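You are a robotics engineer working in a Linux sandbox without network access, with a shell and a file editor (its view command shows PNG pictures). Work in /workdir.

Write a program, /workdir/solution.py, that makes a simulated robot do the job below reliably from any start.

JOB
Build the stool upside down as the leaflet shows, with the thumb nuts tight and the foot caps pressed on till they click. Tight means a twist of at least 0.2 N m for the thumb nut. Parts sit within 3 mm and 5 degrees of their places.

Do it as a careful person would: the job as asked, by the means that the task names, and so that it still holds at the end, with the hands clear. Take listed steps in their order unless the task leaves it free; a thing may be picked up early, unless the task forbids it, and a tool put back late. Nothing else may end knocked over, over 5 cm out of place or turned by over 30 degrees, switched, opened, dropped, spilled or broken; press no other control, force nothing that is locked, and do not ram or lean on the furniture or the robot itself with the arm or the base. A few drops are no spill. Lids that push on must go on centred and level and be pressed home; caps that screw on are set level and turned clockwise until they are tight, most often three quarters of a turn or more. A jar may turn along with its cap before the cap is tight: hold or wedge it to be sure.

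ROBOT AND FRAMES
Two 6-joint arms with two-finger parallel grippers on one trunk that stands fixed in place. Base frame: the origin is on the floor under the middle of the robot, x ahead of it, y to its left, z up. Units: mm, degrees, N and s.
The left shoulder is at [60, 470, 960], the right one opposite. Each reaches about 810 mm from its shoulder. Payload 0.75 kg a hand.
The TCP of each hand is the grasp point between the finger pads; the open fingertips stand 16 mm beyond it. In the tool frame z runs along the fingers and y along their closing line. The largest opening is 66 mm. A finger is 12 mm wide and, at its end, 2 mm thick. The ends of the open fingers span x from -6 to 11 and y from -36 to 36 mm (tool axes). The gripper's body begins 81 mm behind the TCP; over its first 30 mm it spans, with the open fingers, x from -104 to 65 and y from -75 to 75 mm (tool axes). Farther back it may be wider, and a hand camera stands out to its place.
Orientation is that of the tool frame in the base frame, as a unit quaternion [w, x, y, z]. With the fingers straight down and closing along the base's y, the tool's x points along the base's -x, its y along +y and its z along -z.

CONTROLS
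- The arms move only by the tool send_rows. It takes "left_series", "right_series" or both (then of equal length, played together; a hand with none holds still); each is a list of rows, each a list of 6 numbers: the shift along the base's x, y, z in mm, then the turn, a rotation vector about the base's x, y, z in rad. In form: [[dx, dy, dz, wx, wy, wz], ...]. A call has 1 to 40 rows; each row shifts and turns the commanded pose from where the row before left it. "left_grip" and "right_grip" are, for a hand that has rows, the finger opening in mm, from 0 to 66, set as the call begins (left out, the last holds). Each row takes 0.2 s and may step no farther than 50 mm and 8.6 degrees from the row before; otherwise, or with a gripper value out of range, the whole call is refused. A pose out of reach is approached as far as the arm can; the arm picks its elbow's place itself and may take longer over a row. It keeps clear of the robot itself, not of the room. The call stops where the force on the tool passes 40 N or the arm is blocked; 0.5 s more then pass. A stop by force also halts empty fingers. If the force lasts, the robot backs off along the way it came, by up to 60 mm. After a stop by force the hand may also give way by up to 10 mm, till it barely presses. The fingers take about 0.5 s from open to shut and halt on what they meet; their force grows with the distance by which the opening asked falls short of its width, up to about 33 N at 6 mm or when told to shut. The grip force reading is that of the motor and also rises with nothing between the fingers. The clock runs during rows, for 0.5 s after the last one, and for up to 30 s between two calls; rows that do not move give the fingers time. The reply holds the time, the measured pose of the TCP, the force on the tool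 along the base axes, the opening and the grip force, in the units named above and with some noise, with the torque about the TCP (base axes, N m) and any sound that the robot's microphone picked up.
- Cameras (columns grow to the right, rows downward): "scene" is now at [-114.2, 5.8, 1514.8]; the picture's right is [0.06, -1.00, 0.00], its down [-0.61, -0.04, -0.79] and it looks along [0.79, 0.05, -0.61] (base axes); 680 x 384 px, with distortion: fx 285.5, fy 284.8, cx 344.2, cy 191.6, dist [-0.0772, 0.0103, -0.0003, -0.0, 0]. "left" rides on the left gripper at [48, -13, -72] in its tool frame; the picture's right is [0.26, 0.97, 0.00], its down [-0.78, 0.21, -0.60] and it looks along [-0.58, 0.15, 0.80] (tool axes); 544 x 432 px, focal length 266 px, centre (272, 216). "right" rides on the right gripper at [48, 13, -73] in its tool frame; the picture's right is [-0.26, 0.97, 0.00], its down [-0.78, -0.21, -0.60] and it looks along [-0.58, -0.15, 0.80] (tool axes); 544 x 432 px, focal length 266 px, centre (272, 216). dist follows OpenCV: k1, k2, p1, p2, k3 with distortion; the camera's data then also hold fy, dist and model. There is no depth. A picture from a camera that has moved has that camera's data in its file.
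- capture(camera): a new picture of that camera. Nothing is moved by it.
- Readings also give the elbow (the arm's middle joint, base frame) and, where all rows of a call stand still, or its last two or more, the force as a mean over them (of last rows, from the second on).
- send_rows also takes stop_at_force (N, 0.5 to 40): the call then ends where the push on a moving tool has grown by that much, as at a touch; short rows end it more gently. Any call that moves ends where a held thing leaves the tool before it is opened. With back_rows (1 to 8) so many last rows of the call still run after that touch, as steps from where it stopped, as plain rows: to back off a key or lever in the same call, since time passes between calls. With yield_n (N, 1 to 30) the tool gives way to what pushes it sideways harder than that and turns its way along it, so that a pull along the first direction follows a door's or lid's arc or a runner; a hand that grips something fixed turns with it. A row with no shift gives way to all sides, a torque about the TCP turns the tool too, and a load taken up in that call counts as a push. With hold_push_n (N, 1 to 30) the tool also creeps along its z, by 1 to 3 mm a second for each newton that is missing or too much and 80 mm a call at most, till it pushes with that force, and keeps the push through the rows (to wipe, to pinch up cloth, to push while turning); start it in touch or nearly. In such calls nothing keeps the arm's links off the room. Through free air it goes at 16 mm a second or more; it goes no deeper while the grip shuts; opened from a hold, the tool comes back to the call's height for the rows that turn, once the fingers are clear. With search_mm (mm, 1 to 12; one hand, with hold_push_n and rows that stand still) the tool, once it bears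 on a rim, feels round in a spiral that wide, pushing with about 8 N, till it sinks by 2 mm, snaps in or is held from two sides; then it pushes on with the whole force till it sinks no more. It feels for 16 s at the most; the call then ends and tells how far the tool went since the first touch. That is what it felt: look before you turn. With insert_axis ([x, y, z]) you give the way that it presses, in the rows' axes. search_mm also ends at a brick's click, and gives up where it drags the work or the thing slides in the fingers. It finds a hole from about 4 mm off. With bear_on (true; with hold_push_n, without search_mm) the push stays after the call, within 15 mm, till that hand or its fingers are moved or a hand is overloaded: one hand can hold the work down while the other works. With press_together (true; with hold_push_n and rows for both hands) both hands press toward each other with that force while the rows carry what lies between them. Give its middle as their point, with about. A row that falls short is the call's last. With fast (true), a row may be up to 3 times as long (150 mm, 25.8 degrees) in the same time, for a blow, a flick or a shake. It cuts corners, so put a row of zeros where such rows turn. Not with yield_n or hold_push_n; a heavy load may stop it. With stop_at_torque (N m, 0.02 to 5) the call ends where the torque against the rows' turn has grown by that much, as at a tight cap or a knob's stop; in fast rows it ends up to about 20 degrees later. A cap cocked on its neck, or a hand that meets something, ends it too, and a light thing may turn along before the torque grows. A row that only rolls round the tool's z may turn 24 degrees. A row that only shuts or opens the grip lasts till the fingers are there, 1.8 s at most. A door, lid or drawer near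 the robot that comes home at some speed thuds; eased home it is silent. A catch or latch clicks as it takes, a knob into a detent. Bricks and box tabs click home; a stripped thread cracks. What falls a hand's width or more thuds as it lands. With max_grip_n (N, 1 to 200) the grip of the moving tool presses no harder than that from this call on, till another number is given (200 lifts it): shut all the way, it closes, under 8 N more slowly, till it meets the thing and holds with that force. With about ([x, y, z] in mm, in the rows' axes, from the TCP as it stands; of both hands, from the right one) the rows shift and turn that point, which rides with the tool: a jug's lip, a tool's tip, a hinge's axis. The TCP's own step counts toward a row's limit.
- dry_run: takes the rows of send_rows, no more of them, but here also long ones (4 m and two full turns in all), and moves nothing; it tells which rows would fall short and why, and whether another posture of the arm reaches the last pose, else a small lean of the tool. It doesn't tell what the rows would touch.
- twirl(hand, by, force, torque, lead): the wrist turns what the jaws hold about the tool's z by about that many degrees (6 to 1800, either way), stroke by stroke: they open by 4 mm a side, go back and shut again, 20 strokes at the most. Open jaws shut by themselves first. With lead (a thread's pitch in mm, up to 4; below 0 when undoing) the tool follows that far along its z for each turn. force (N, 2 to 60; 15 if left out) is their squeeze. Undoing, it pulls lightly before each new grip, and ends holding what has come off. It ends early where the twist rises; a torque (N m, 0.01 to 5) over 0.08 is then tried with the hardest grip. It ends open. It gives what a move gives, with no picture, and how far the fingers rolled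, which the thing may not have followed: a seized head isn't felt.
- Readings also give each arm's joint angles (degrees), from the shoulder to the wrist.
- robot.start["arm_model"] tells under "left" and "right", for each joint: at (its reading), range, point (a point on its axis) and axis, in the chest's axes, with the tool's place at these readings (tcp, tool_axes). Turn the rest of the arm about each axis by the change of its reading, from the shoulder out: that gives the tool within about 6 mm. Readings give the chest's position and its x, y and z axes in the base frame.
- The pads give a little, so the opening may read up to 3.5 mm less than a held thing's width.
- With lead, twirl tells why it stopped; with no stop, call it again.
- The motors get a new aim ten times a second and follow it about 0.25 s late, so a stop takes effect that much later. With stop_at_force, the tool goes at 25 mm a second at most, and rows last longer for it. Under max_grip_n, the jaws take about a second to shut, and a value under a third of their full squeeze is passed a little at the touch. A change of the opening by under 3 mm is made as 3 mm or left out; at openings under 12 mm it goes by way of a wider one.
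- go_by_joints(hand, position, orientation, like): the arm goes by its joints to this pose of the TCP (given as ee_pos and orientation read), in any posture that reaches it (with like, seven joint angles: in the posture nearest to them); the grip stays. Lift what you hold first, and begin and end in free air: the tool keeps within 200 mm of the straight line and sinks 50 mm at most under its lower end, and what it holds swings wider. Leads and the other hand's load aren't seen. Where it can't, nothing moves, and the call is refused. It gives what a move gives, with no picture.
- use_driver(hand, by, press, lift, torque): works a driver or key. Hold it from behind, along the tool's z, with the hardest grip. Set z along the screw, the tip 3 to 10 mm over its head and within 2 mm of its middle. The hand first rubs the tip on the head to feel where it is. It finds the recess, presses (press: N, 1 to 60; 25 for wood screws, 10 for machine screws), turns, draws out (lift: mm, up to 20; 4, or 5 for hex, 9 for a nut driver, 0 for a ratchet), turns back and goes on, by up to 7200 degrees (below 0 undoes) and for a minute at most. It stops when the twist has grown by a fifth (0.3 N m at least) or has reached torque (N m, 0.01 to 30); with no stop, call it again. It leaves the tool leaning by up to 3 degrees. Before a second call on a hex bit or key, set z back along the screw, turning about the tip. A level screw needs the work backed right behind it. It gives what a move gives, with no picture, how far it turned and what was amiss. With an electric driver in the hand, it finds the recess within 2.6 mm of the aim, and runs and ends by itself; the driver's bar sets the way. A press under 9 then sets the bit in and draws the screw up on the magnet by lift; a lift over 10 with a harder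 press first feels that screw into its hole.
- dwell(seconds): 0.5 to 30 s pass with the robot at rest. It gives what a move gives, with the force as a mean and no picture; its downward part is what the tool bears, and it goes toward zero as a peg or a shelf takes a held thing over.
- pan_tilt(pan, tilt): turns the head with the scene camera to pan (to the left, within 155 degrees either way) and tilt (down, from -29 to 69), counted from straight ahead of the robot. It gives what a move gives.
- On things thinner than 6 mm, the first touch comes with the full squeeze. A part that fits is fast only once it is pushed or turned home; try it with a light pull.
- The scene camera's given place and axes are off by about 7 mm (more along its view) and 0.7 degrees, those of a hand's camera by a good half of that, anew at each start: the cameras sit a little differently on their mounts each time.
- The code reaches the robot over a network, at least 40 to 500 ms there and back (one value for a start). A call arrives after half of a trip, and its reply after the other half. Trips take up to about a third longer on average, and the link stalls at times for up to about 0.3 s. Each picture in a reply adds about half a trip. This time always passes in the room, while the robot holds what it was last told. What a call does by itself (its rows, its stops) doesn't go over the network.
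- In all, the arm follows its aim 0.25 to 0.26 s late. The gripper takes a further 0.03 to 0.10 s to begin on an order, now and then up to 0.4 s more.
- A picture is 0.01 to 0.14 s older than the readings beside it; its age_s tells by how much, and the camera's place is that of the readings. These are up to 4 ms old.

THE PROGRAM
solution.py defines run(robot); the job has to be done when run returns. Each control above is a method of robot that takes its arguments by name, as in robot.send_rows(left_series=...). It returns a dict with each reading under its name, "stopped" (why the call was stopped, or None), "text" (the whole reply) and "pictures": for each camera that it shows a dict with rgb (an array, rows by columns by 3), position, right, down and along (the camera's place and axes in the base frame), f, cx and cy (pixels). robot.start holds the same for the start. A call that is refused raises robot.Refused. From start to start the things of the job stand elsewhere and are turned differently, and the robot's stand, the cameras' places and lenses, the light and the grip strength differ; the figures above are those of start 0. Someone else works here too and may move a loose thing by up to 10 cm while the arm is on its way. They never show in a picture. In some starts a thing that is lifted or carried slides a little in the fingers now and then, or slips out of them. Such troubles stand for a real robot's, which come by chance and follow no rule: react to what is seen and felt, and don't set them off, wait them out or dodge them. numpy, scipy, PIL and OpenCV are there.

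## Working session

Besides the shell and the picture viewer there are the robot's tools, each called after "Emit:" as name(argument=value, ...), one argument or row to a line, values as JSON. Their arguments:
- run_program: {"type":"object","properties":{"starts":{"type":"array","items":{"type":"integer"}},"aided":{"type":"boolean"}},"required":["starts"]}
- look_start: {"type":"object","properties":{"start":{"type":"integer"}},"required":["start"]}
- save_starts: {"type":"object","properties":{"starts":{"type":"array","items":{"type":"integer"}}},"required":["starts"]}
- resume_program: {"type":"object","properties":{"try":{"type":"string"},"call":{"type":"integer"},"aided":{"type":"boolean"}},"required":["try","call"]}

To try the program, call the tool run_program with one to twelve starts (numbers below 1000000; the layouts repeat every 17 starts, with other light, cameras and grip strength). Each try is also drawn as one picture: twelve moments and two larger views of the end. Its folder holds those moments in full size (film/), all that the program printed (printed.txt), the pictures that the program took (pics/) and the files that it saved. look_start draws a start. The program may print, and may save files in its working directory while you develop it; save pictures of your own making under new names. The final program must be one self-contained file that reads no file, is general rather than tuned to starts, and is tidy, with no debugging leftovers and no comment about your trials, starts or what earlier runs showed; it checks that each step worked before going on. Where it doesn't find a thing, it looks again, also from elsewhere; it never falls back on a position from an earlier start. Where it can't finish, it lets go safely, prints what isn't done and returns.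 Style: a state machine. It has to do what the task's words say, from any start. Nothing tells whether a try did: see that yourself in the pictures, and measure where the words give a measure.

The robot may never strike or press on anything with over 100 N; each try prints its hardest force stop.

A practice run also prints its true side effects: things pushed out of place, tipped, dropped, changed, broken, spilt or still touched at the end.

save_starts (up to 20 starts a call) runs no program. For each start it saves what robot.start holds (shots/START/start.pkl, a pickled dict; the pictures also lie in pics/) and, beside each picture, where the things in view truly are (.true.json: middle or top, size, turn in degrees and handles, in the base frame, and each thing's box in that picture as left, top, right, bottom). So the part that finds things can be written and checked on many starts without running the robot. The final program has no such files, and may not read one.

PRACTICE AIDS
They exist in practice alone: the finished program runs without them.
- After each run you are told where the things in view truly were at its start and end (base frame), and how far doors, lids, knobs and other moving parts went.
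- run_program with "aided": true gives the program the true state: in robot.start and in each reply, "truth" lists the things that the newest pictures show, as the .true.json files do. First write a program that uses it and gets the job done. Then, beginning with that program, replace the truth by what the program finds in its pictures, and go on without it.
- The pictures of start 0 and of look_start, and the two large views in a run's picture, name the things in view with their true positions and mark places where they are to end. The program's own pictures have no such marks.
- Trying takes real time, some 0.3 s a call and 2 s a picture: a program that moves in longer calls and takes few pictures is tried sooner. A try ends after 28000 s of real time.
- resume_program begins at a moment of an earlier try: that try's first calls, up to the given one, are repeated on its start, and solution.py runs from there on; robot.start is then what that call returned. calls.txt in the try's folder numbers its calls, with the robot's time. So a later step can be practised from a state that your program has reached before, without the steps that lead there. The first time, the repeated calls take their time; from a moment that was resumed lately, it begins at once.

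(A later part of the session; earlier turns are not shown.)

```bash
cd /workdir && cat src/l_job.py
```

```text
# ---------------------------------------------------------------- the job

SURVEY_VIEWS = [(290, 130, 1020, -15, 0), (420, 240, 1000, -30, 10), (430, 470, 1000, 15, 0), (290, 440, 1020, -15, 0)]
HOLD, AXIS = Pose(None, GRIP), Pose(None, GRIP * (0.5, 0, 1))
TIGHT, NUT_TRAVEL, THREAD_PITCH = 0.23, 6.0, 1.0
LEAST_TURNS, MOST_TURNS = 360 * NUT_TRAVEL / THREAD_PITCH * np.array([1.05, 1.5])
SEATED = spread((0.5, 0.5, 0.1), 0.03, 0.3)
MOST_UPSETS, MOST_MOVES, MOST_SEARCHES, MOST_PULLS, MOST_STROKES = 30, 80, 20, 14, 70
DITHER = np.array([(0, 0, 0), (0, 0, 0), (1, 0, 0), (-0.5, 0.9, 0), (-0.5, -0.9, 0)])


class State(enum.Enum):
    SURVEY, CHOOSE, SEARCH, RECOVER, DRAW_SEAT, PICK, SET_DOWN, FIT, CHECK, TIGHTEN, PRESS, REGROUP, DONE, GIVE_UP = range(14)


class Slot:
    """A place on the stool that wants a part."""

    def __init__(self, kind, x, y, z, yaw=0.0):
        self.kind, self.pose = kind, Pose.flat(x, y, z, yaw)
        self.thing, self.fast, self.turned, self.twist = None, kind not in (NUT, CAP), 0.0, 0.0

    def holds(self, thing, seat):
        """Whether the thing sits here as it should; a nut or a cap may still have some way to go."""
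        off = (seat.place * self.pose).inv * thing.place
        aside, most_lean = (4.5, 7) if self.kind is CAP else (2.6, {WASHER: 6, NUT: 7}.get(self.kind, 2))
        return (thing.kind is self.kind and np.linalg.norm(off.t[:2]) < aside and off.lean < most_lean
                and -2.5 < off.t[2] < {NUT: NUT_TRAVEL + 4.5, CAP: 12}.get(self.kind, 1.8)
                and (not self.kind.period or abs(wrap(off.yaw, self.kind.period)) < (8 if self.kind is CAP else 2.5)))

    def seated(self, pose):
        """The pose of a part that is seen at this pose and lies flat here; a leg has no play."""
        return self.pose if self.kind is LEG else Pose.flat(*pose.t[:2], self.pose.t[2], pose.yaw)


def stool_slots(grain):
    """The leaflet's steps in their order. The straps run along the wood's grain."""
    strap, washer, nut = np.cumsum([SEAT_TOP + PLATE_TOP, STRAP_TOP, WASHER_TOP])
    return [*(Slot(LEG, *corner * POST_AT, SEAT_TOP, 90 * k) for k, corner in enumerate(CORNERS)),
            *(Slot(STRAP, 0, at, strap) if grain > 0 else Slot(STRAP, at, 0, strap, 90) for at in (-STUD_AT, STUD_AT)),
            *(Slot(WASHER, *corner * STUD_AT, washer) for corner in CORNERS),
            *(Slot(NUT, *corner * STUD_AT, nut) for corner in CORNERS),
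            *(Slot(CAP, *corner * POST_AT, SEAT_TOP + POST_TOP - CAP_DEPTH) for corner in CORNERS)]


class Joint:
    """A held part and its place on the seat or on a leg, both measured at the mouth of the part's hole."""

    def __init__(self, move, world):
        self.thing, self.mouth = move.thing, Pose(None, PLATE_HOLE * (move.thing.kind is LEG))
        self.base, self.local = world.seat, move.slot.pose * Pose(about(2, move.turn))
        if move.thing.kind is CAP:
            self.base = min(world.of(LEG), key=lambda leg: np.linalg.norm((leg.place.t - move.goal.t)[:2]))
            self.local = Pose.flat(0, 0, POST_TOP - CAP_DEPTH, 90 * round((move.goal.yaw - self.base.place.yaw) / 90))
            world.belief.loosen(self.base, spread((0.3, 0.3, 0.1), 0.03))

    @property
    def place(self):
        return self.base.place * self.local

    @property
    def frame(self):
        return self.thing.pose * self.mouth

    @property
    def miss(self):
        return (self.thing.place * self.mouth).t - self.goal(0).t

    @property
    def lean(self):
        return (self.place.inv * self.thing.place).lean

    def goal(self, height):
        return (self.place * self.mouth).shifted(height * Z)

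    def tool(self, height):
        return self.goal(height) * self.frame.inv


def clearance(thing, level):
    return thing.place(thing.kind.hull)[:, 2].min() - level


class Job:
    """The state machine: each state does one thing, checks it and names the next state."""

    def __init__(self, robot):
        self.cell = Cell(robot)
        self.world, self.belief, self.arms = self.cell.world, self.cell.belief, self.cell.arms
        self.planner = self.move = self.slot = None
        self.slots, self.waived = [], {RACK}
        self.upsets = self.moves = self.searches = self.pulls = self.fumbles = 0
        self.state = State.SURVEY

    def run(self):
        while self.state not in (State.DONE, State.GIVE_UP):
            save_state(self, self.state.name)  #DBG
            try:
                self.state = getattr(self, self.state.name.lower())()
            except Exception as upset:
                dbg("UPSET", self.state.name, repr(upset), "" if isinstance(upset, Upset) else "BUG " + __import__("traceback").format_exc())  #DBG
                self.upsets += 1
                if self.move:
                    self.move.thing.troubles += not isinstance(upset, NoWay)
                    self.planner.shun(self.move, self.state is State.PICK)
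                self.state = State.REGROUP if self.upsets < MOST_UPSETS + 5 else State.GIVE_UP
        self.finish()

    # states

    def survey(self):
        cell = self.cell
        for arm in self.arms:
            arm.find_mount(Picture(cell.robot.start["pictures"][arm.name]))
            cell.aim_anew(arm, arm.q + (0, -2, 0, 0, 2, 0))
        for arm in self.arms:
            cell.park(arm)
        cell.overlook()
        for arm, (x, y, z, yaw, tilt) in itertools.product(self.arms, SURVEY_VIEWS):
            cell.travel(arm, Pose(about(2, yaw * arm.side) @ about(1, -tilt) @ DOWN, (x, y * arm.side, z)))
            cell.look(arm, 620)
        if self.world.seat is None:
            raise Upset("the seat is not in sight")
        self.planner, self.slots = Planner(self.world, self.arms, cell.robot.start), stool_slots(self.world.grain)
        return State.CHOOSE

    def choose(self):
        world, self.move, self.fumbles = self.world, None, 0
        for slot, thing in itertools.product(self.slots, world.things):
            if slot.thing is None and thing.loose and slot.holds(thing, world.seat):
                slot.thing, thing.loose = thing, False
                if slot.fast:
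                    self.belief.hand_over(thing, world.seat, slot.seated(world.seat.place.inv * thing.place), SEATED)
        if self.moves > MOST_MOVES or self.upsets > MOST_UPSETS or self.searches > MOST_SEARCHES:
            return State.GIVE_UP
        for thing in world.things:
            if thing.loose and thing is not world.seat and thing.troubles > 1:
                world.lose(thing)
        if world.fallen:
            return State.RECOVER
        for thing in world.things:
            if thing.loose and (thing.tipped if thing.kind.small else thing.kind is LEG and thing.place.lean > 40):
                self.move = self.planner.righting(thing) if thing.kind.small else self.planner.raising(thing)
                return State.PICK
        self.slot = next((slot for slot in self.slots if slot.thing and not slot.fast), None)
        if self.slot:
            return State.TIGHTEN if self.slot.kind is NUT else State.PRESS
        kind = next((slot.kind for slot in self.slots if slot.thing is None), None)
        if kind is None:
            return State.DONE
        things, slots = [t for t in world.of(kind) if t.loose], [s for s in self.slots if s.kind is kind and s.thing is None]
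        astray = [t for t in things if world.astray(t)]
        if not things or not astray and set(world.short_of()) - self.waived:
            return State.SEARCH
        if self.pulls < MOST_PULLS and not any(slot.thing for slot in self.slots) and self.planner.reach(np.zeros(3)) > WORK_REACH:
            return State.DRAW_SEAT
        for thing in self.planner.shut_in(slots) if kind is LEG and not astray else ():
            self.move = self.planner.to_spot(thing, keep_out=lambda p, room: self.planner.swept_gap(p[None], np.zeros(3)) < room + 70)
            if self.move.cost < WORST_COST / 2:
                return State.PICK
        self.move = self.planner.next_move(astray or things, slots)
        return State.PICK

    def search(self):
        """Looks for what is wanting from the head, then more closely wherever there is a hint of it."""
        world, eyes = self.world, []
        self.searches += 1
        for point in world.hints(self._overlook()):
            if set(world.short_of()) - {RACK}:
                self._look_at(point, eyes)
        for kind in world.short_of():
            if kind in HANDLING and (kind not in self.waived or not any(t.loose for t in world.of(kind))):
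                world.miss(kind)
        return State.CHOOSE

    def recover(self):
        """Finds a part that has fallen: near its last place, in the head's picture, then all over the table.
        If it is nowhere to be seen, the work goes on till it is needed."""
        world, thing, tried, eyes = self.world, self.world.fallen[0], [], []
        kind, near, distance = thing.kind, thing.place.t, 240 if thing.kind.small else 380
        for point in [near, None, *self._sweep(near, 130)] if kind.small else [None, near, *self._sweep(near, 260)]:
            if len(world.of(kind)) >= STOCK[kind]:
                break
            picture = self._overlook() if point is None else self._look_at(point, eyes, distance=distance, sought=thing)
            traces = sorted(world.traces(picture, kind), key=lambda p: np.linalg.norm(p - near))[:5] if picture else []
            if point is None and kind.paint == "black":
                traces += [p + kind.blot_height * Z for p in world.dark_spots(picture)[:3]]
            dbg("  traces", *traces)  #DBG
            for trace in traces:
                if all(np.linalg.norm(trace - other) > 20 for other in tried):
                    tried.append(trace)
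                    if self._examine(thing, trace):
                        return State.CHOOSE
        world.fallen.remove(thing)
        if len(world.of(kind)) < STOCK[kind]:
            if kind in self.waived:
                return State.GIVE_UP
            self.waived.add(kind)
        return State.CHOOSE

    def draw_seat(self):
        """Draws the seat nearer by a stud, a little at a time and by the stud that keeps it from turning."""
        cell, seat, planner = self.cell, self.world.seat, self.planner
        shift, in_the_way = planner.seat_shift()
        if in_the_way and planner.reach(np.zeros(3)) < WORK_REACH + 8:
            shift, in_the_way = np.zeros(3), []
        in_the_way = [t for t in self.world.of(LEG) if self.world.astray(t)] + in_the_way
        dbg("  seat at", seat.place.t, "%.1f" % seat.place.yaw, "reach %.0f" % planner.reach(np.zeros(3)), "shift", shift, [t.kind.name for t in in_the_way])  #DBG
        if in_the_way:
            self.move = planner.to_spot(in_the_way[0], keep_out=lambda p, room: planner.swept_gap(p[None], 1.2 * shift) < room + 25)
            return State.PICK
        if not shift.any():
            self.pulls = MOST_PULLS
            return State.CHOOSE
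        self.pulls += 1
        levers = STUDS @ seat.place.r.T
        turned = wrap(seat.place.yaw, 90)
        leading = np.argsort(-levers @ shift)[:2]
        stud = STUDS[min(leading, key=lambda k: np.cross(levers[k], shift)[2] * turned)]
        self.move = planner.pinch(stud)
        arm, handling = self.move.arm, HANDLING[SEAT]
        self._close_in(self.move)
        if abs(arm.width - handling.width) > 2.5:
            raise Upset("missed the stud")
        before, way, length = arm.place, unit(shift), min(np.linalg.norm(shift), 22 + 5 * abs(turned), 42)
        cell.line(arm, before.shifted(way * (1.25 * length + 5)), 6, free=False)
        for _ in range(2):
            short = length - (arm.place(GRIP) - before(GRIP)) @ way
            if short > 4:
                cell.nudge(arm, way * min(short, 12), free=False)
        cell.aim_anew(arm)
        moved = (arm.place(GRIP) - before(GRIP)) * (1, 1, 0)
        spin = np.cross(seat.place.r @ stud, moved)[2] / 22000
        seat.pose = seat.pose.nudged(np.r_[moved - np.cross(spin * Z, seat.place.r @ stud), 0, 0, spin])
        self.belief.loosen(seat, spread((2, 2, 0), 0, 3), seat.pose(stud))
        self._withdraw(arm, handling)
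        cell.look(arm)
        return State.CHOOSE

    def pick(self):
        cell, move = self.cell, self.move
        if move.cost > WORST_COST:
            return State.GIVE_UP
        arm, thing, handling = move.arm, move.thing, HANDLING[move.thing.kind]
        dbg("PICK", thing.kind.name, thing.place.t, arm.name, "cost %.1f" % move.cost, "tilt %.0f" % (180 - move.grasp.lean), "to", move.goal.t, "slot" if move.slot else "spot")  #DBG
        self.moves += 1
        self._close_in(move)
        if abs(arm.width - handling.width) > (8 if thing.kind is LEG and (move.slides or move.tips) else 2.5):
            self.belief.loosen(thing, spread((3, 3, 0.5), 0, 5))
            raise Upset("missed the " + thing.kind.name)
        pose = arm.place.inv * thing.place
        if thing.kind is CAP:
            pose = pose * Pose(about(2, wrap(heading(pose.r[1]), 90)))
        pose = pose.shifted(-Y * pose(move.grasp(GRIP) * (thing.kind is LEG, thing.kind is LEG, 1))[1])
        self.belief.hand_over(thing, arm, pose, spread((1, 0.3, 1), 1.5), GRIP)
        thing.loose, arm.held = False, thing
        arm.load, arm.load_at = handling.weight, pose(handling.centre)
        if move.slides:
            cell.slide(arm, move.goal)
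        elif move.tips and thing.kind is LEG:
            self._raise_leg(move)
        else:
            lifted = thing.place.levelled(thing.kind.middle * (1, 1, 0)) if thing.tipped and not move.tips else thing.place
            cell.line(arm, lifted.shifted((handling.entry + 22) * Z) * pose.inv, 10)
            self._look_at_held(arm)
        return State.FIT if move.slot else State.SET_DOWN

    def set_down(self):
        cell, move = self.cell, self.move
        arm, thing = move.arm, move.thing
        level = move.goal(thing.kind.hull)[:, 2].min()
        if not move.slides and (move.tips or np.linalg.norm((thing.place.t - move.goal.t)[:2]) > 4):
            cell.travel(arm, move.goal.shifted(28 * Z) * (move.grasp if move.tips else thing.pose.inv))
        cell.look(arm)
        goal = thing.place.shifted(-clearance(thing, level) * Z) if move.tips else Pose.flat(*thing.place.t[:2], level, thing.place.yaw)
        with contextlib.suppress(Upset):
            if clearance(thing, level) > 8:
                cell.line(arm, goal.shifted(6 * Z) * thing.pose.inv, 8)
            if clearance(thing, level) > 1.5:
                cell.lower(arm, thing.pose, goal, 2.5 * (thing.kind is not LEG))
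        held = abs(arm.width - HANDLING[thing.kind].width) < 4
        self._let_go(arm)
        self.world.lay(thing, Pose.flat(*thing.place.t[:2], level, thing.place.yaw), spread((3, 3, 0.2), 0.1, 3))
        thing.loose = True
        self._withdraw(arm, HANDLING[thing.kind])
        if move.tips or not held:
            self.world.lose(thing)
        cell.look(arm)
< truncated lines 291-371 >
... * int(firm), "T %.2f off %.1f" % (arm.twist, lean), "sum %.0f" % slot.turned, "miss", D(miss), EXTRA(arm))  #DBG
            misses = misses + 1 if abs(arm.width - handling.width) > 3.5 else 0
            if misses > 2:
                slot.thing, slot.turned = None, 0.0
                self.world.lose(nut)
                raise Upset("lost hold of the nut")
            if misses:
                continue
            nut.pose = nut.pose.shifted(-np.clip(THREAD_PITCH * turned / 360, 0, height()) * Z)
            slot.turned += turned * math.cos(math.radians(tilt))
            if not firm and not stopped and slot.turned < LEAST_TURNS - 300:
                free_twists.append(arm.twist)
            twist = TIGHT if stopped else arm.twist - np.median(free_twists)
            resisted = max(resisted + (1 if twist > TIGHT / 2 else -1), 0)
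            slot.twist = max(slot.twist, twist) if resisted else 0.0
            slot.fast = firm and (resisted > 4 and slot.turned > LEAST_TURNS or slot.turned > MOST_TURNS)
            if slot.fast:
                cell.grip(arm, handling.opening)
                cell.aim_anew(arm)
                self._withdraw(arm, handling)
                return State.CHOOSE
        raise Upset("the nut does not come tight")

    def press(self):
        """Presses a cap that has not clicked from above, with the shut fingers."""
        cell, slot, seat = self.cell, self.slot, self.world.seat
        cap, tips = slot.thing, Pose(None, GRIP + 2.3 * Z)
        self.move = self.planner.pinch(seat.place.inv(cap.place((0, 0, CAP_TOP + 12))))
        arm = self.move.arm

        def goal(height):
            return Pose(seat.place.r @ self.move.grasp.r, cap.place((0, 0, CAP_TOP)) + height * Z)

        cell.travel(arm, goal(40) * tips.inv, 0)
        cell.look(arm)
        cell.line(arm, goal(8) * tips.inv, 10)
        cell.look(arm)
        cell.settle(arm, tips, goal(5), spread(1.5, 3, 10))
        cell.lower(arm, tips, goal(0), 2.5)
        clicked = self._press_home(arm, tips.t)
        cell.aim_anew(arm)
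        self._rise(arm, 45)
        self.belief.loosen(cap, spread((0.3, 0.3, 3), 2))
        cell.look(arm)
        slot.fast = clicked or (seat.place.inv * cap.place).t[2] < slot.pose.t[2] + 1
        if not slot.fast:
            raise Upset("the cap does not click")
        return State.CHOOSE

    def regroup(self):
        """After an upset: puts down what is held, or takes the empty hand out of the way."""
        cell = self.cell
        for arm in self.arms:
            thing = arm.held
            if thing and abs(arm.width - HANDLING[thing.kind].width) < 7:
                self.fumbles += 1
                cell.look(arm)
                if self.fumbles > 2:
                    self._leave_below(arm)
                    return State.CHOOSE
                self.move = self.planner.put_away(arm)
                low = clearance(thing, self.world.table.place.t[2]) < STUD_TOP + 5
                if low and np.linalg.norm((self.move.goal.t - thing.place.t)[:2]) > 4:
                    self._rise(arm, HANDLING[thing.kind].entry + 10)
                return State.SET_DOWN
            if thing:
                self.world.lose(thing)
                arm.held, arm.load = None, 0.0
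            if not arm.parked:
                cell.aim_anew(arm)
                cell.grip(arm, max(arm.width + 12, 32) if arm.width < 30 else arm.width)
                self._rise(arm, 45)
                cell.look(arm)
        return State.CHOOSE if self.planner else State.SURVEY

    def finish(self):
        for arm in self.arms:
            with contextlib.suppress(Upset, self.cell.robot.Refused):
                if arm.held:
                    self._leave_below(arm)
                self.cell.park(arm)
        undone = [slot.kind.name for slot in self.slots if not (slot.thing and slot.fast)] if self.slots else ["everything"]
        twists = ", ".join("%.2f" % slot.twist for slot in self.slots if slot.kind is NUT)
        print("Not done: %s." % ", ".join(undone) if undone else "The stool is built. The nuts bore %s N m." % twists)

    # parts of states

    def _rise(self, arm, height):
        for shift in (height * Z, -height * arm.place.r[:, 2]):
            with contextlib.suppress(Upset):
                return self.cell.line(arm, arm.place.shifted(shift), 10, free=False)

    def _leave_below(self, arm):
        """Lowers what the arm holds till it rests on something, and lets go."""
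        thing = arm.held
        with contextlib.suppress(Upset):
            for _ in range(3):
                self.cell.lower(arm, thing.pose, thing.place.shifted(-clearance(thing, self.world.table.place.t[2]) * Z), 1.5)
        self._let_go(arm)
        self.world.lose(thing)
        self._withdraw(arm, HANDLING[thing.kind])

    def _sweep(self, near, step):
        """Points all over the table, the nearest to this one first."""
        points = grid(range(290, 900, step), range(-650, 651, step), [TABLE_Z])
        points = sorted(points[self.world.inside_table(points) > 0], key=lambda p: np.linalg.norm(p - near))
        return [np.r_[p[:2], self.world.level(p) + 8] for p in points]

    def _overlook(self):
        for arm in self.arms:
            self.cell.park(arm)
        return self.cell.overlook()

    def _look_at(self, point, eyes, **options):
        """Takes a hand's camera to look at a point, away from where eyes have been. Returns the picture, if there is a way."""
        view = self.planner.view(point, eyes, **options)
        eyes.append(view.goal(view.arm.camera.pose.t))
        with contextlib.suppress(NoWay):
            if view.cost < 25:
                self.cell.travel(view.arm, view.goal, 66)
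                self.cell.look(view.arm, 480)
                return self.cell.picture
        return None

    def _examine(self, thing, point):
        """Looks at what may be a fallen part from three sides. Tells whether it is."""
        pictures, eyes = [], []
        while len(pictures) < 3 and len(eyes) < 2 + 2 * bool(pictures):
            thing.pose = Pose(None, point)
            picture = self._look_at(point, eyes, distance=170 if thing.kind.small else 330, aslant=True, sought=thing)
            traces = self.world.traces(picture, thing.kind) if picture else []
            traces = [p for p in traces if np.linalg.norm(p - point) < 24 + thing.kind.radius]
            if traces:
                point = point + (min(traces, key=lambda p: np.linalg.norm(p - point)) - point) / (1 + len(pictures))
                pictures.append(picture)
        save_views(self, thing, pictures, point)  #DBG
        return len(pictures) > 1 and self.world.find_fallen(pictures, thing, point)

    def _make_sure_of_stool(self, arm):
        """Looks for the stool from the head if the hand's last picture did not show it where it is thought to be."""
        if self.world.stool_support(self.cell.support) < 0.42:
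            self.belief.loosen(self.world.seat, spread((6, 6, 0), 0, 2))
            self.cell.overlook()
            if self.world.stool_support(self.cell.look(arm)) < 0.42:
                raise Upset("the stool is not where it was")

    def _close_in(self, move):
        """Brings the open fingers round the thing, looking on the way, and shuts them."""
        cell, arm, thing, kind, handling = self.cell, move.arm, move.thing, move.thing.kind, HANDLING[move.thing.kind]
        planned, flat = thing.place, kind in (WASHER, STRAP) and self.world.lies_flat(thing)
        grasp, frame, felt = move.grasp, HOLD, flat or kind is WASHER and thing.tipped
        if flat:
            frame = Pose(None, GRIP + (np.clip(-12 * grasp.r[2, 0], -3.5, 3.5), 0, 2.3))
            grasp = Pose(grasp.r, grasp(GRIP) * (1, 1, 0)) * frame.inv

        def tool(back):
            r = turn(thing.place.minus(planned)[5] * Z) @ planned.r @ grasp.r
            return Pose(r, thing.place(grasp(frame.t))) * Pose(None, -frame.t - back * Z)

        cell.travel(arm, tool(handling.standoff), handling.opening)
        self.belief.loosen(thing, spread((1.5, 1.5, 0.1), 0, 1.5 if kind.period else 0))
        for back in (0.4 * handling.standoff, 4 if felt else 0):
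            support = cell.look(arm).get(thing, 0)
            off = thing.place.minus(planned)
            if thing not in self.world.things or thing.kind is not kind or np.linalg.norm(off[:3]) > 14 or abs(off[5]) > 0.25:
                self.move = None
                raise Upset("the %s is not where it was" % kind.name)
            if support < kind.least_support:
                self.belief.loosen(thing, spread((4, 4, 0.5), 0, 5))
                raise Upset("the %s is not seen clearly" % kind.name)
            cell.line(arm, tool(back), 12)
        cell.look(arm)
        across = 0.7 if kind is WASHER else 1.0
        tolerance = spread((across, across, 1.5 if felt else across), 1.5, 1 if kind.period else 5)
        cell.settle(arm, frame, tool(3 if felt else 0) * frame, tolerance)
        if felt:
            cell.lower(arm, frame, tool(0) * frame, 2.0 * flat)
        relief = -arm.pent_up((arm.place * frame).t)[2] - 3 if flat else 4 * arm.bears
        if relief > 1.5:
            cell.nudge(arm, relief * Z, free=False)
        cell.grip(arm, 0)
        dbg("  gripped", kind.name, arm.width, D((arm.place * frame).minus(tool(0) * frame)))  #DBG

    def _raise_leg(self, move):
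        """Lifts a toppled leg by its post till it hangs, and chooses where to stand it."""
        arm, leg = move.arm, move.thing
        held_at = move.grasp(GRIP)
        self.cell.line(arm, arm.place.shifted(move.goal(held_at) - arm.place(GRIP)), 10, free=False)
        hanging = move.goal.shifted(arm.place(GRIP) - move.goal(held_at))
        self.belief.hand_over(leg, arm, arm.place.inv * hanging, spread((2, 0.3, 2), 5), GRIP)
        arm.load_at = leg.pose(HANDLING[LEG].centre)
        self.cell.aim_anew(arm)
        self.cell.look(arm)
        self.move = self.planner.put_away(arm)
        self.move.tips = True

    def _hover(self, joint):
        """Lines the held part up just over its stud or post."""
        arm, kind, entry = self.move.arm, joint.thing.kind, HANDLING[joint.thing.kind].entry
        self._look_at_held(arm)
        self._make_sure_of_stool(arm)
        self.cell.line(arm, joint.tool(entry + 7), 8)
        self._look_at_held(arm)
        tolerance = spread((2, 2, 3), 2 if kind in (WASHER, NUT) else 0.8, 0.6 if kind.period else 9)
        self.cell.settle(arm, joint.frame, joint.goal(entry + 6), tolerance, 3)
        if self._look_at_held(arm) < kind.least_support:
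            raise Upset("the %s is not seen clearly in the hand" % kind.name)

    def _put_on(self, joint, aside):
        """Feels the part onto its stud or post and takes it down. Tells whether it got there."""
        cell, arm, kind, handling = self.cell, self.move.arm, joint.thing.kind, HANDLING[joint.thing.kind]
        entered = cell.feel_in(arm, joint.frame, joint.goal(handling.entry - 0.5).shifted(aside), 2.0 if kind is NUT else 2.8)
        cell.heard = ""
        if kind is CAP or kind is NUT and not entered:
            entered = cell.search_in(arm, 20 if kind is CAP else 6)
        if cell.heard_click():
            self.move.slot.fast = True
            return True
        if entered:
            self._look_at_held(arm)
        dbg("  entered", entered, joint.miss, "%.1f" % joint.lean)  #DBG
        if not entered or joint.miss[2] > handling.entry - 1.5 or np.linalg.norm(joint.miss[:2]) > 3.5:
            return kind is NUT and self._start_thread(arm)
        if kind is CAP:
            self.move.slot.fast = joint.miss[2] < 10 and self._press_home(arm, joint.thing.pose((0, 0, CAP_TOP / 2)))
            return joint.miss[2] < 10
        rest, press = {LEG: (0, 4), STRAP: (0, 2.5), WASHER: (3.5, 0), NUT: (NUT_TRAVEL - 1.5, 2.5)}[kind]
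        with contextlib.suppress(Upset):
            cell.lower(arm, joint.frame, joint.goal(rest), press)
            if kind.small and joint.miss[2] > rest + 3 and not arm.bears:
                cell.aim_anew(arm)
                cell.lower(arm, joint.frame, joint.goal(rest), press)
        if kind.small:
            dbg("  down", joint.miss, "%.1f" % joint.lean)  #DBG
            return joint.miss[2] < 7.5 if kind is WASHER else self._start_thread(arm)
        self._look_at_held(arm)
        dbg("  down", joint.miss, "%.1f" % joint.lean)  #DBG
        return joint.miss[2] < 4.5 and joint.lean < 4

    def _start_thread(self, arm):
        """Turns the nut a little and pulls at it lightly. Tells whether the thread holds it."""
        self._roll(arm, FIRST_TURN, 0)
        self.cell.aim_anew(arm)
        before = arm.place(GRIP)
        self.cell.line(arm, arm.place.shifted(11 * Z), 6, free=False)
        dbg("  pulled", arm.place(GRIP) - before, arm.force)  #DBG
        return arm.place(GRIP)[2] - before[2] < 4.5

    def _look_at_held(self, arm):
        """Makes sure that the thing is still well held. Returns its support in the picture."""
        thing, handling = arm.held, HANDLING[arm.held.kind]
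        if abs(arm.width - handling.width) > 4:
            raise Upset("dropped the " + thing.kind.name)
        support = self.cell.look(arm).get(thing, 1.0)
        slip = self.move.grasp * thing.pose
        if np.linalg.norm(slip.inv(self.move.grasp(GRIP)) - self.move.grasp(GRIP)) > handling.most_slip or slip.lean > 14:
            raise Upset("the %s has slipped in the fingers" % thing.kind.name)
        return support

    def _let_go(self, arm):
        thing, arm.held, arm.load = arm.held, None, 0.0
        self.cell.aim_anew(arm)
        self.cell.grip(arm, HANDLING[thing.kind].opening)

    def _withdraw(self, arm, handling):
        if arm.width < handling.opening - 3:
            self.cell.grip(arm, handling.opening)
        self.cell.line(arm, arm.place * Pose(None, -handling.standoff * Z), 14)

    def _press_home(self, arm, point):
        """Presses ever harder till the cap clicks. Tells whether it did."""
        self.cell.heard = ""
        for force in (12, 18, 24, 30):
            self.cell.push(arm, point, force)
            dbg("  pushed", force, arm.force, arm.place(point), self.cell.heard)  #DBG
            if self.cell.heard_click():
                return True
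        return False

    def _roll(self, arm, angle, grip, pace=22, **options):
        """Sets the fingers, then rolls the hand. Returns how far it rolled, and whether the twist stopped it."""
        axis, count, before = Links(arm.shoulder, arm.aim).tool.r[:, 2], int(abs(angle) / pace) + 1, arm.q[5]
        arm.aim = arm.aim + (0, 0, 0, 0, 0, angle)
        rows = [[0.0] * 6] * 3 + [[0, 0, 0, *(axis * math.radians(angle / count)).tolist()]] * count
        reply = self.cell.play(arm, rows, grip, **options)
        return arm.q[5] - before, "torque" in (reply["stopped"] or "")


def run(robot):
    robot = Tap(robot)  #DBG
    if RESUME: return resume(robot)  #DBG
    Job(robot).run()
```

```bash
cd /workdir && cat src/k_plan.py; for s in 273 274 276 277 284 285; do echo == $s; tail -5 runs/045_start$s/printed.txt | cut -c1-400; done
```

```text
# ---------------------------------------------------------------- choosing grasps and moves

class Handling:
    """How a kind of thing is gripped: at what height and width, how many ways round, and how far the hand may lean.
    A leg has low grasps too, by which it is slid. A square thing may be taken askew; the fingers square it up."""

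    def __init__(self, height, width, opening, turns, most_tilt, ease, entry=0.0, weight=0.0, centre=(0, 0, 0), standoff=45.0,
                 offsets=(0,), low=None, skews=(0,), watched=(), play=(7, 2), most_slip=6.5):
        self.height, self.width, self.opening, self.ease, self.entry, self.standoff = height, width, opening, ease, entry, standoff
        self.weight, self.centre, self.skews, self.play, self.most_slip = weight, centre, skews, play, most_slip
        self.watched = np.reshape(watched, (-1, 3))
        self.yaws = np.arange(turns) * (360 // turns)
        styles = grid(range(-most_tilt, most_tilt + 1, 5), offsets, [height])
        if low:
            styles = np.vstack([styles, grid((-65, -55, -45, 45, 50, 55, 60, 65, 70), offsets, [low])])
        self.tilts, self.offsets, self.low = styles[:, 0], styles[:, 1], styles[:, 2] < height
        leaning = Pose(about(1, self.tilts) @ DOWN, styles[:, 1:] @ (X, Z)) * Pose(None, -GRIP)
        self.grasps = Pose(about(2, self.yaws)[:, None]) * leaning


HANDLING = {
    SEAT: Handling(0, 5.3, 24, 24, 40, 20),
    LEG: Handling(130, 16, 45, 4, 70, 30, entry=20, weight=6.5, centre=(22, 22, 30), standoff=75, low=75, skews=(0, -16, 16),
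                  play=(54, 6), most_slip=20, watched=[(0, 0, 8), (40, 0, 16), (0, 40, 16), (85, 0, 16), (0, 85, 16), PLATE_HOLE]),
    STRAP: Handling(3, 23.5, 40, 2, 50, 22, entry=17, weight=1.5, offsets=(-28, -14, 0, 14, 28), play=(4, 24), most_slip=20,
                    watched=[(-70, 0, 5), (70, 0, 5)]),
    WASHER: Handling(1, 18.6, 32, 24, 50, 18, entry=12),
    NUT: Handling(11, 25.1, 38, 24, 45, 18, entry=10),
    CAP: Handling(15, 21.3, 36, 4, 50, 22, entry=18, skews=(0, -10, 10, -20, 20))}
RELAY_COST, PINNED_COST, WORST_COST, WORK_REACH, FIRST_TURN = 4.0, 2.0, 90.0, 642.0, 12.0


class Move:
    """One arm takes a thing with this grasp and leaves it at the goal, through the air or sliding it over the table."""

    def __init__(self, cost, arm, thing, grasp, goal, turn=0):
        self.cost, self.arm, self.thing, self.grasp, self.goal, self.turn = cost, arm, thing, grasp, goal, turn
        self.slot, self.slides, self.tips, self.has_way = None, False, False, True


class Ratings:
    """For each grasp at a place: its cost, the hand's roll, the shoulder's angle and the least angle to which it can lift from there."""

    def __init__(self, cost, roll, angle, least):
        self.cost, self.roll, self.angle, self.least = cost, roll, angle, least

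    def then(self, later, kind, slides=False):
        """The cost of each way to take a thing here and leave it at the later place."""
        yaws = HANDLING[kind].yaws
        barred = np.where((yaws - yaws[:, None]) % (kind.period or 1), np.inf, 0)
        least, lifted = self.least[..., :, None, :], ~np.asarray(slides)[..., None, None, None]
        costs = self.cost[..., :, None, :] + later.cost[..., None, :, :] + barred[..., None] + PINNED_COST * (lifted & (least > -np.inf))
        rolls = self.roll[..., :, None, :], later.roll[..., None, :, :]
        if kind is LEG:
            costs = costs + (rolls[0] * rolls[1] < 0) * beyond(HANDLING[LEG].tilts, 25, 8)
            costs = costs + np.where(lifted, 50 * HANDLING[LEG].low, 6 * ~HANDLING[LEG].low)
        unwinds = abs(rolls[1] - rolls[0]) > 150
        return np.where(np.where(lifted, later.angle[..., None, :, :] < least, unwinds), np.inf, costs)


def cheapest(options):
    return min(options, key=lambda option: option.cost)


def least_cost(ratings):
    """The cost of the best grasp of either arm."""
    return np.min([rating.cost.min((-2, -1)) for rating in ratings.values()], 0)


def footprint(kind, margin):
    """Points that cover the ground under a thing, and a margin round it."""
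    low, high = kind.corners.min(0) - margin, kind.corners.max(0) + margin
    return grid(*(np.linspace(low[k], high[k], int((high - low)[k] / 10) + 2) for k in (0, 1)), [4])


def after_sliding(spots, costs):
    """The cost at each spot if the leg is first slid on from there, over free spots, to a better one."""
    pairs = spatial.cKDTree(np.c_[spots(LEG.middle)[:, :2], 55 * spots.r[:, :2, 0]]).query_pairs(43, output_type="ndarray")
    costs = costs + RELAY_COST + 2
    for _, (here, there) in itertools.product(range(12), (pairs.T, pairs.T[::-1])):
        np.minimum.at(costs, here, costs[there] + 1.2)
    return costs


class Planner:
    """Rates grasps by posture and room, and puts moves together from them."""

    def __init__(self, world, arms, start):
        self.world, self.arms, self.shunned = world, arms, []
        self.handicaps = {(arm, kind): self._handicap(arm, kind, start["pictures"][arm.name]) for arm in arms for kind in HANDLING}

    @staticmethod
    def _handicap(arm, kind, data):
        """The cost of each grasp wherever the thing is: how near the hand comes to it, and how little the camera sees of it."""
        handling = HANDLING[kind]
        cost = 0.15 * (handling.offsets / 14) ** 2 + beyond(-handling.tilts, 10, 45) + np.zeros((len(handling.yaws), 1))
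        if kind is LEG:
            beads = hand_beads(arm, handling.opening)
            cost += Room([(kind, Pose())]).crowding(handling.grasps(beads[:, :3]), beads[:, 3])
        if len(handling.watched):
            picture = Picture(data)
            arm.mask_fingers(picture, handling.width)
            cost += 2.5 * (1 - picture.shows(picture.project(arm.place(handling.grasps.inv(handling.watched)))).mean(-1))
        return cost

    def ratings(self, arm, kind, place, room=None, flat=False):
        """The cost of each grasp on a thing at this place, or at each of these places."""
        handling = HANDLING[kind]
        tools = Pose(place.r[..., None, None, :, :], place.t[..., None, None, :]) * handling.grasps
        lean = 180 - tools.lean
        cost = self.handicaps[arm, kind] + (lean / handling.ease) ** 2 + (flat and kind is WASHER) * beyond(lean, 15, 5)
        cost = cost + self._shunning(tools)
        rise = 4 + (kind is WASHER) * 5 * np.sin(np.radians(lean))[..., None]
        poses = tools.shifted(rise * Z), tools.shifted((handling.entry + 28) * Z), tools * Pose(None, -handling.standoff * Z)
        poses += (poses[0] * Pose(about(2, FIRST_TURN)),) * (kind is NUT)
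        q = np.stack([solve_joints(arm.shoulder, pose) for pose in poses])
        cost = cost + (awkwardness(arm.as_read(q)) if room is None else room.rate(arm, q, hand_beads(arm, handling.opening))).max(0)
        pinned = Links(arm.shoulder, q[0]).burden(handling.weight, place(handling.centre)[..., None, None, :]) > arm.strength - 0.15
        return Ratings(cost + 0.5 * pinned, arm.as_read(q[0])[..., 5], q[:2, ..., 1].min(0), np.where(pinned, q[0, ..., 1] + 1.5, -np.inf))

    def _shunning(self, tools):
        """The cost of poses like those in which something went wrong."""
        return 2.5 * sum((np.linalg.norm(tools.t - tool.t, axis=-1) < 15) * (np.linalg.norm(tools.r - tool.r, axis=(-2, -1)) < 0.5)
                         for tool in self.shunned)

    def _move(self, arm, thing, goal, first, second, slides=False):
        handling, costs = HANDLING[thing.kind], first.then(second, thing.kind, slides)
        i, j, style = np.unravel_index(np.argmin(costs), costs.shape)
        cost = min(costs[i, j, style], 1e3) + np.linalg.norm(goal.t - thing.place.t) / 400
        turned = handling.yaws[j] - handling.yaws[i]
        move = Move(cost, arm, thing, handling.grasps[i, style], goal * Pose(about(2, turned)), turned)
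        move.slides = slides
        return move

    def _both(self, thing, place, flat=False):
        room = Room.of(self.world, thing)
        return {arm: self.ratings(arm, thing.kind, place, room, flat) for arm in self.arms}

    def _takes(self, thing, skew=0):
        return self._both(thing, thing.place * Pose(about(2, skew)), self.world.lies_flat(thing))

    def next_move(self, things, slots):
        """Shares the things out among the slots and returns the move to make first: into a slot, or to a spot on the way."""
        seat, takes = self.world.seat.place, [self._takes(thing) for thing in things]
        goals = [seat * slot.pose for slot in slots]
        leaves = [[self._both(thing, goal) for goal in goals] for thing in things]
        direct, apart = {}, np.zeros((len(things), len(slots)))
        for (i, thing), (j, goal) in itertools.product(enumerate(things), enumerate(goals)):
            direct[i, j] = cheapest(self._move(arm, thing, goal, takes[i][arm], leaves[i][j][arm]) for arm in self.arms)
            direct[i, j].slot = slots[j]
            apart[i, j] = min(least_cost(takes[i]) + least_cost(leaves[i][j]), 40) + RELAY_COST
        ways = np.linalg.norm([[goal.t - thing.place.t for goal in goals] for thing in things], axis=2)
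        costs = np.minimum(np.reshape([move.cost for move in direct.values()], apart.shape), apart + ways / 100)
        costs += (ways / 170) ** 2 * (things[0].kind is LEG)
        moves = []
        for i, j in sorted(zip(*optimize.linear_sum_assignment(costs)), key=lambda pair: costs[pair] - goals[pair[1]].t[0] / 100):
            dbg("  direct", things[i].kind.name, things[i].place.t, "->", goals[j].t, direct[i, j].arm.name, "%.1f" % direct[i, j].cost, "apart %.1f" % apart[i, j])  #DBG
            moves.append(self._rehearsed(direct[i, j]))
            if direct[i, j].cost > apart[i, j] + 2:
                moves.append(self.to_spot(things[i], leaves[i][j]))
            if direct[i, j].has_way and cheapest(moves).cost < WORST_COST / 2:
                break
        return cheapest(moves)

    def _rehearsed(self, move):
        """The move, made dear if it lifts a leg and the arm then finds no way to its goal."""
        handling = HANDLING[move.thing.kind]
        if move.thing.kind is LEG and not move.slides and move.cost < WORST_COST:
            arm, tool = copy.copy(move.arm), move.thing.place * move.grasp
            arm.held, arm.width = Thing(move.grasp.inv, arm, LEG), handling.width
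            arm.load, arm.load_at = handling.weight, move.grasp.inv(handling.centre)
            try:
                arm.q = arm.joints_for(tool, None)
                arm.q = arm.within_strength([arm.joints_for(tool.shifted((handling.entry + 22) * Z), arm.q)])[0]
                arm.place = arm.true_pose(arm.q)
                Route(self.world, arm, move.goal.shifted((handling.entry + 26 if move.slot else 28) * Z) * move.grasp, None, move.thing)
            except NoWay:
                move.cost, move.has_way = move.cost + WORST_COST / 2, False
                dbg("  no way", move.thing.place.t, move.goal.t)  #DBG
        return move

    def _spots(self, thing, keep_out=None):
        """Free places on the table and the seat, with the thing turned in several ways."""
        world, kind, room = self.world, thing.kind, Room.of(self.world, thing)
        points = grid(range(250, 790, 30), range(-660, 661, 30), [world.table.place.t[2]])
        points = points[~world.over_seat(points) & (world.inside_table(points) > 25 + kind.radius)]
        if keep_out is not None:
            points = points[[not keep_out(p, kind.radius + 10) for p in points]]
        elif kind is not LEG:
            marks = [mark for mark in range(-120, 121, 20) if abs(mark) + kind.radius < SEAT_HALF]
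            points = np.vstack([points, world.seat.place(grid(marks, marks, [SEAT_TOP]))])
        yaws = world.seat.place.yaw + np.arange(0, kind.period or 1, 30)
        middles = Pose(np.tile(about(2, yaws), (len(points), 1, 1)), np.repeat(points, len(yaws), 0))
        spots = middles * Pose(None, -kind.middle * (1, 1, 0))
        return spots[room.gaps(spots(footprint(kind, 11))).min(1) > 3.5]

    def _slideways(self, leg, spots):
        """Whether the leg can be slid straight to each of these spots without touching anything."""
        room, place, points = Room.of(self.world, leg), leg.place, footprint(LEG, 0)
        room.floor, turns = -np.inf, wrap(spots.yaw - place.yaw)
        free = (np.linalg.norm(spots.t - place.t, axis=1) < 230) & (abs(turns) < 50) & (leg.bearer is self.world.table)
        want = min(room.gaps(place(points)).min() - 1, 11)
        for share in np.linspace(0.1, 0.9, 9):
            way = Pose(about(2, place.yaw + share * turns[free]), place.t + share * (spots.t[free] - place.t))
            free[free] = room.gaps(way(points)).min(1, initial=100) > want
        return free

    def to_spot(self, thing, leaves=None, keep_out=None):
        """The move to the free spot from which the thing is best taken on."""
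        kind, spots = thing.kind, self._spots(thing, keep_out)
        skew = min(HANDLING[kind].skews, key=lambda angle: least_cost(self._takes(thing, angle)) + abs(angle))
        takes, slides = self._takes(thing, skew), self._slideways(thing, spots) if kind is LEG else np.zeros(len(spots.t), bool)

        def onward(there):
            if leaves is None:
                return least_cost(there)
            return np.min([there[arm].then(leaves[arm], kind).min((-3, -2, -1)) for arm in self.arms], 0)

        there = {arm: self.ratings(arm, kind, spots, None, True) for arm in self.arms}
        roundabout = least_cost(there) + (least_cost(leaves) if leaves else 0) + 6 * RELAY_COST
        if kind is LEG:
            roundabout = np.minimum(roundabout, after_sliding(spots, onward(there)))
        rough = np.min([takes[arm].then(there[arm], kind, slides).min((-3, -2, -1)) for arm in self.arms], 0)
        rough += np.minimum(onward(there), roundabout) + np.linalg.norm(spots.t - thing.place.t, axis=1) / 400
        rough += 1e3 * (~slides & (kind is LEG and skew != 0))
        best = Move(np.inf, None, thing, None, None)
        for k in np.argsort(rough)[:40]:
            if rough[k] + RELAY_COST + 0.5 > best.cost:
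                break
            there = self._both(thing, spots[k], True)
            move = cheapest(self._move(arm, thing, spots[k], takes[arm], there[arm], slides[k]) for arm in self.arms)
            move.cost += min(onward(there), roundabout[k] + 2) + RELAY_COST
            move.grasp, move.goal = Pose(about(2, skew)) * move.grasp, move.goal * Pose(about(2, -skew))
            if move.cost < best.cost:
                best = cheapest([best, self._rehearsed(move)])
        return best

    def righting(self, thing):
        """The move that stands a tipped part up on a free spot, or else lays it on its side so that the next move can."""
        kind, handling, place, room = thing.kind, HANDLING[thing.kind], thing.place, Room.of(self.world, thing)
        axis, height = place.r[:, 2], min(handling.height, 11)
        across = min(place.r.T[:2], key=lambda side: abs(side[2])) if kind.period else np.cross(Z, axis)
        start = Pose.flat(*place((0, 0, height)) - handling.height * Z, heading(across) - 90)
        tools = start * handling.grasps
        held = axis @ tools.r
        ends = np.einsum("bxy,iay->iabx", handling.grasps.r[0], held)
        leans = np.degrees(np.arccos(np.clip(ends[..., 2], -1, 1)))
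        standing, lying = beyond(leans, 5, 20 if kind is WASHER else 7), beyond(abs(leans - 90), 5, 7) + 16
        spots, options = self._spots(thing).shifted((height - handling.height) * Z), []
        detours = np.linalg.norm(spots.t - place.t, axis=1) / 150 + beyond(-self.world.inside_table(spots.t), -120, 50)
        for arm in self.arms:
            takes = (self.ratings(arm, kind, start, room).cost + (held[..., 1] / 0.1) ** 2)[..., None]
            rough = self.ratings(arm, kind, spots).cost
            costs = detours + rough.min((-2, -1))
            for k in np.argsort(costs + (rough + (takes + np.minimum(standing, lying)).min((0, 1))).min((-2, -1)))[:15]:
                leaves = self.ratings(arm, kind, spots[k], room).cost
                steep = leaves[:, abs(handling.tilts) == 35]
                onward = np.minimum(steep, np.roll(steep[:, ::-1], len(steep) // 2, 0))[:, (ends[..., 0] > 0).astype(int)]
                total = takes + np.minimum(standing, lying + onward) + leaves[:, None, None]
                j, i, a, b = np.unravel_index(np.argmin(total), total.shape)
                grasp = place.inv * tools[i, a]
                goal = spots[k] * handling.grasps[j, b] * grasp.inv
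                goal = goal.shifted((self.world.level(spots.t[k]) - goal(kind.hull)[:, 2].min()) * Z)
                options.append(Move(min(costs[k] + total.min(), 1e3), arm, thing, grasp, goal))
        move = cheapest(options)
        move.tips = True
        return move

    def raising(self, leg):
        """The move that takes a toppled leg across its post and lifts it till it hangs upright; the post swings in the fingers."""
        place, options = leg.place, []
        yaws, tilts, rolls, heights = grid((-90, 90), range(-45, 46, 5), (-15, 0, 15), (105, 130, 150)).T
        r = about(2, heading(np.cross(place.r[:, 2], Z)) + yaws) @ about(0, rolls) @ about(1, tilts) @ DOWN
        hanging = place.levelled(70 * Z)
        hanging = hanging.shifted((self.world.table.place.t[2] + STUD_TOP + 15 - hanging.t[2]) * Z)
        takes, ends = (Pose(r, pose(heights[:, None] * Z)) * Pose(None, -GRIP) for pose in (place, hanging))
        for arm in self.arms:
            poses = takes.shifted(4 * Z), takes * Pose(None, -HANDLING[LEG].standoff * Z), ends
            q = np.stack([solve_joints(arm.shoulder, pose) for pose in poses])
            costs = Room.of(self.world).rate(arm, q, hand_beads(arm, HANDLING[LEG].opening)).max(0) + self._shunning(takes)
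            costs += (tilts / 30) ** 2 + (rolls / 8) ** 2 + ((heights - 130) / 25) ** 2
            options.append(Move(min(costs.min(), 1e3), arm, leg, place.inv * takes[np.argmin(costs)], hanging))
        move = cheapest(options)
        move.tips = True
        return move

    def put_away(self, arm):
        """The move that leaves what the arm holds on a free spot, if possible right below, and upright if it nearly is."""
        world, thing, room = self.world, arm.held, Room.of(self.world)
        spots, (x, y, _) = self._spots(thing), thing.place.t
        below = Pose.flat(x, y, world.table.place.t[2] + world.ground(thing.kind, thing.place.t), thing.place.yaw)
        if not thing.kind.period:
            spots = spots * Pose(about(2, below.yaw - world.seat.place.yaw))
        if room.gaps(below(footprint(thing.kind, 0))).min() > 3.5 and world.inside_table(below(thing.kind.middle)) > thing.kind.radius:
            spots = Pose(np.vstack([spots.r, [below.r]]), np.vstack([spots.t, below.t]))
        tips = thing.kind.small and thing.place.lean > 30
        stance = Pose(below.r.T @ thing.place.r) if tips else Pose()
        goals = spots * stance.shifted(-stance(thing.kind.hull)[:, 2].min() * Z)
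        q = solve_joints(arm.shoulder, goals.shifted(7 * Z) * thing.pose.inv)
        costs = room.rate(arm, q, hand_beads(arm, HANDLING[thing.kind].opening))
        costs += np.minimum(self.ratings(arm, thing.kind, spots, None, True).cost.min((-2, -1)), 20) / 2
        costs += np.linalg.norm(spots.t - below.t, axis=1) ** 0.5 + abs(wrap(spots.yaw - below.yaw)) / 30
        costs += 100 * (arm.pinned(arm.q) & (q[:, 1] < arm.q[1] + arm.errors[OFFSETS][1] - 1))
        for _ in range(8):
            best = np.argmin(costs)
            with contextlib.suppress(NoWay):
                if np.linalg.norm(spots.t[best] - below.t) < 4 or Route(world, arm, goals[best].shifted(28 * Z) * thing.pose.inv):
                    break
            costs += 20 * (np.linalg.norm(spots.t - spots.t[best], axis=1) < 70)
        move = Move(costs[best], arm, thing, thing.pose.inv, goals[best])
        move.tips = tips
        return move

    def shun(self, move, at_start):
        """Makes the grasp of a move that went wrong dearer, where the thing was taken or where it was to go."""
        if move and move.grasp and (at_start or move.goal):
            self.shunned.append((move.thing.place if at_start else move.goal) * move.grasp)

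    def shut_in(self, slots):
        """The loose parts that can be taken now, but hardly once legs stand in these slots."""
        world, seat, things = self.world, self.world.seat.place, []
        later = Room([(SEAT, seat), *((LEG, seat * slot.pose) for slot in slots)], world.table.place.t[2])
        for thing in world.things:
            if thing.loose and thing.kind in (STRAP, WASHER, NUT, CAP) and self.swept_gap(thing.place.t[None], np.zeros(3)) < 200:
                cost = least_cost({arm: self.ratings(arm, thing.kind, thing.place, later) for arm in self.arms})
                dbg("  later", thing.kind.name, thing.place.t, "%.1f" % cost)  #DBG
                if cost > 14 and least_cost(self._takes(thing)) < min(cost - 6, 25):
                    things.append(thing)
        return things

    def reach(self, shifts):
        """How far the worst stud, or post with a margin for the leg's weight, is from its nearer shoulder after each of these shifts."""
        points = self.world.seat.place(np.vstack([STUDS, STUDS * POST_AT / STUD_AT])) + np.asarray(shifts)[..., None, :]
        ways = np.min([np.linalg.norm((points - arm.shoulder)[..., :2], axis=-1) for arm in self.arms], 0)
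        return np.max(ways + np.repeat((0, 10), 4), -1)

    def swept_gap(self, points, shifts):
        """How near the seat's rim comes to these points along each of these shifts."""
        ways = np.linspace(0.2, 1, 5)[:, None, None] * np.asarray(shifts)[..., None, None, :]
        return np.min(abs(self.world.seat.place.inv(points - ways)[..., :2]).max(-1), (-2, -1)) - SEAT_HALF

    def seat_shift(self):
        """The shift that brings the whole stool within reach, and the things that stand in its way."""
        world, shifts = self.world, grid(range(-200, 1, 10), range(-120, 121, 10), [0])
        front = world.seat.place(grid((-150, 150), (-150, 150), [0])) + shifts[:, None]
        overhang = -world.inside_table(front).min(1)
        cost = np.linalg.norm(shifts, axis=1) / 40 + beyond(self.reach(shifts), WORK_REACH - 10, 5)
        cost += beyond(overhang, 10, 20) + beyond(-front[..., 0].min(1), -255, 10)
        in_the_way = {}
        for thing in world.things:
            if thing.bearer is world.table and thing is not world.seat:
                beads = thing_beads(thing.kind, thing.place)
                beads = beads[beads[:, 2] - beads[:, 3] < world.table.place.t[2] + SEAT_TOP + 5]
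                gap = self.swept_gap(beads[:, :3], shifts) - beads[:, 3].max()
                want = min(16, self.swept_gap(beads[:, :3], np.zeros(3)) - beads[:, 3].max() - 2)
                if thing.kind in (LEG, NUT, CAP):
                    in_the_way[thing] = gap < want
                    cost += 1.5 * (gap < want)
                else:
                    cost += beyond(-gap, -want, 3)
        best = np.argmin(cost)
        return shifts[best], [thing for thing, hit in in_the_way.items() if hit[best]]

    def pinch(self, point):
        """The arm and the grasp with which the fingertips best reach this point, all in the seat's frame."""
        seat, options = self.world.seat, []
        for arm in self.arms:
            costs = self.ratings(arm, SEAT, seat.place * Pose(None, point), Room.of(self.world)).cost
            grasp = Pose(None, point) * HANDLING[SEAT].grasps[np.unravel_index(np.argmin(costs), costs.shape)]
            options.append(Move(costs.min(), arm, seat, grasp, None))
        return cheapest(options)

    def strokes(self, nut):
        """The arm, the tool's pose in mid stroke and the stroke's angle with which the nut is best turned."""
        tilts, bearings = np.vstack([(0, 0), grid((5, 10, 14, 18, 21), range(0, 360, 20))]).T
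        leans = about(2, bearings) @ about(1, tilts) @ about(2, -bearings) @ DOWN
        rolled = Pose(leans[:, None] @ about(2, np.arange(0, 360, 10)), nut.place((0, 0, 11))) * Pose(None, -GRIP * Z)
        room, best = Room.of(self.world, nut), (np.inf, None, None, 0)
        for arm in self.arms:
            beads = np.vstack([hand_beads(arm, HANDLING[NUT].opening), RAIL_CORNERS])
            low, high, back = (room.rate(arm, solve_joints(arm.shoulder, pose), beads)
                               for pose in (rolled.shifted(-5 * Z), rolled, rolled * Pose(None, -45 * Z)))
            for count in (5, 7, 9, 11, 13):
                angle = 10 * (count - 1)
                costs = np.maximum(ndimage.maximum_filter1d(np.minimum(np.maximum(low, high), 1e3), count, 1, mode="wrap"), back)
                costs += (tilts[:, None] / 14) ** 2 + (rolled.r[..., 2, 1] / 0.08) ** 2 + 250 / angle
                index = np.unravel_index(np.argmin(costs), costs.shape)
                best = min(best, (costs[index], arm, rolled[index], angle), key=lambda option: option[0])
        dbg("  strokes", "%.1f" % best[0], best[1].name, "tilt %.0f" % (180 - best[2].lean), best[3])  #DBG
        return best[1:]

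    def view(self, point, shunned=(), distance=170, aslant=False, sought=None):
        """An arm and a pose of its tool from which its camera sees this point, away from the places that are shunned."""
        yaws, tilts, ranges = grid(range(0, 360, 30), range(-45, 46, 15), (170, 200, 240, 320, 380)).T
        ahead = ranges[:, None] * np.array((-0.42, 0, 0.91) if aslant else (-0.24, 0, 0.97)) + (48, 0, -72)
        tools = Pose(about(2, yaws) @ about(1, tilts) @ DOWN, point) * Pose(None, -ahead)
        eyes, room = tools((48, 0, -72)), Room.of(self.world)
        sight_lines = point + unit(eyes - point)[:, None] * np.arange(30, 260, 8)[:, None]
        steepness = unit(eyes - point)[:, 2]
        cost = abs(ranges - distance) / (35 if aslant else 100) + 6 * (Room.of(self.world, sought).gaps(sight_lines).min(1) < 5)
        cost += ((steepness - 0.72) / 0.12) ** 2 if aslant else beyond(-steepness, -0.9, 0.15)
        apart, scale = (200, 60) if aslant else (130, 20)
        cost += sum(np.minimum(beyond(-np.linalg.norm(eyes - eye, axis=1), -apart, scale), 6) for eye in shunned)
        options = []
        for arm in self.arms:
            costs = cost + room.rate(arm, solve_joints(arm.shoulder, tools), hand_beads(arm, 66) + (0, 0, 0, 12)) + 1.5 * arm.parked
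            options.append(Move(costs.min(), arm, None, None, tools[np.argmin(costs)]))
        return cheapest(options)
== 273
The stool is built. The nuts bore 0.40, 0.27, 0.23, 0.24 N m.
== 274
Not done: washer, nut, nut, nut, nut, cap, cap, cap, cap.
== 276
Not done: strap, washer, washer, washer, washer, nut, nut, nut, nut, cap, cap, cap, cap.
== 277
Not done: nut, cap, cap, cap, cap.
== 284
Not done: strap, washer, washer, washer, washer, nut, nut, nut, nut, cap, cap, cap, cap.
== 285
The stool is built. The nuts bore 0.23, 0.29, 0.26, 0.27 N m.
```

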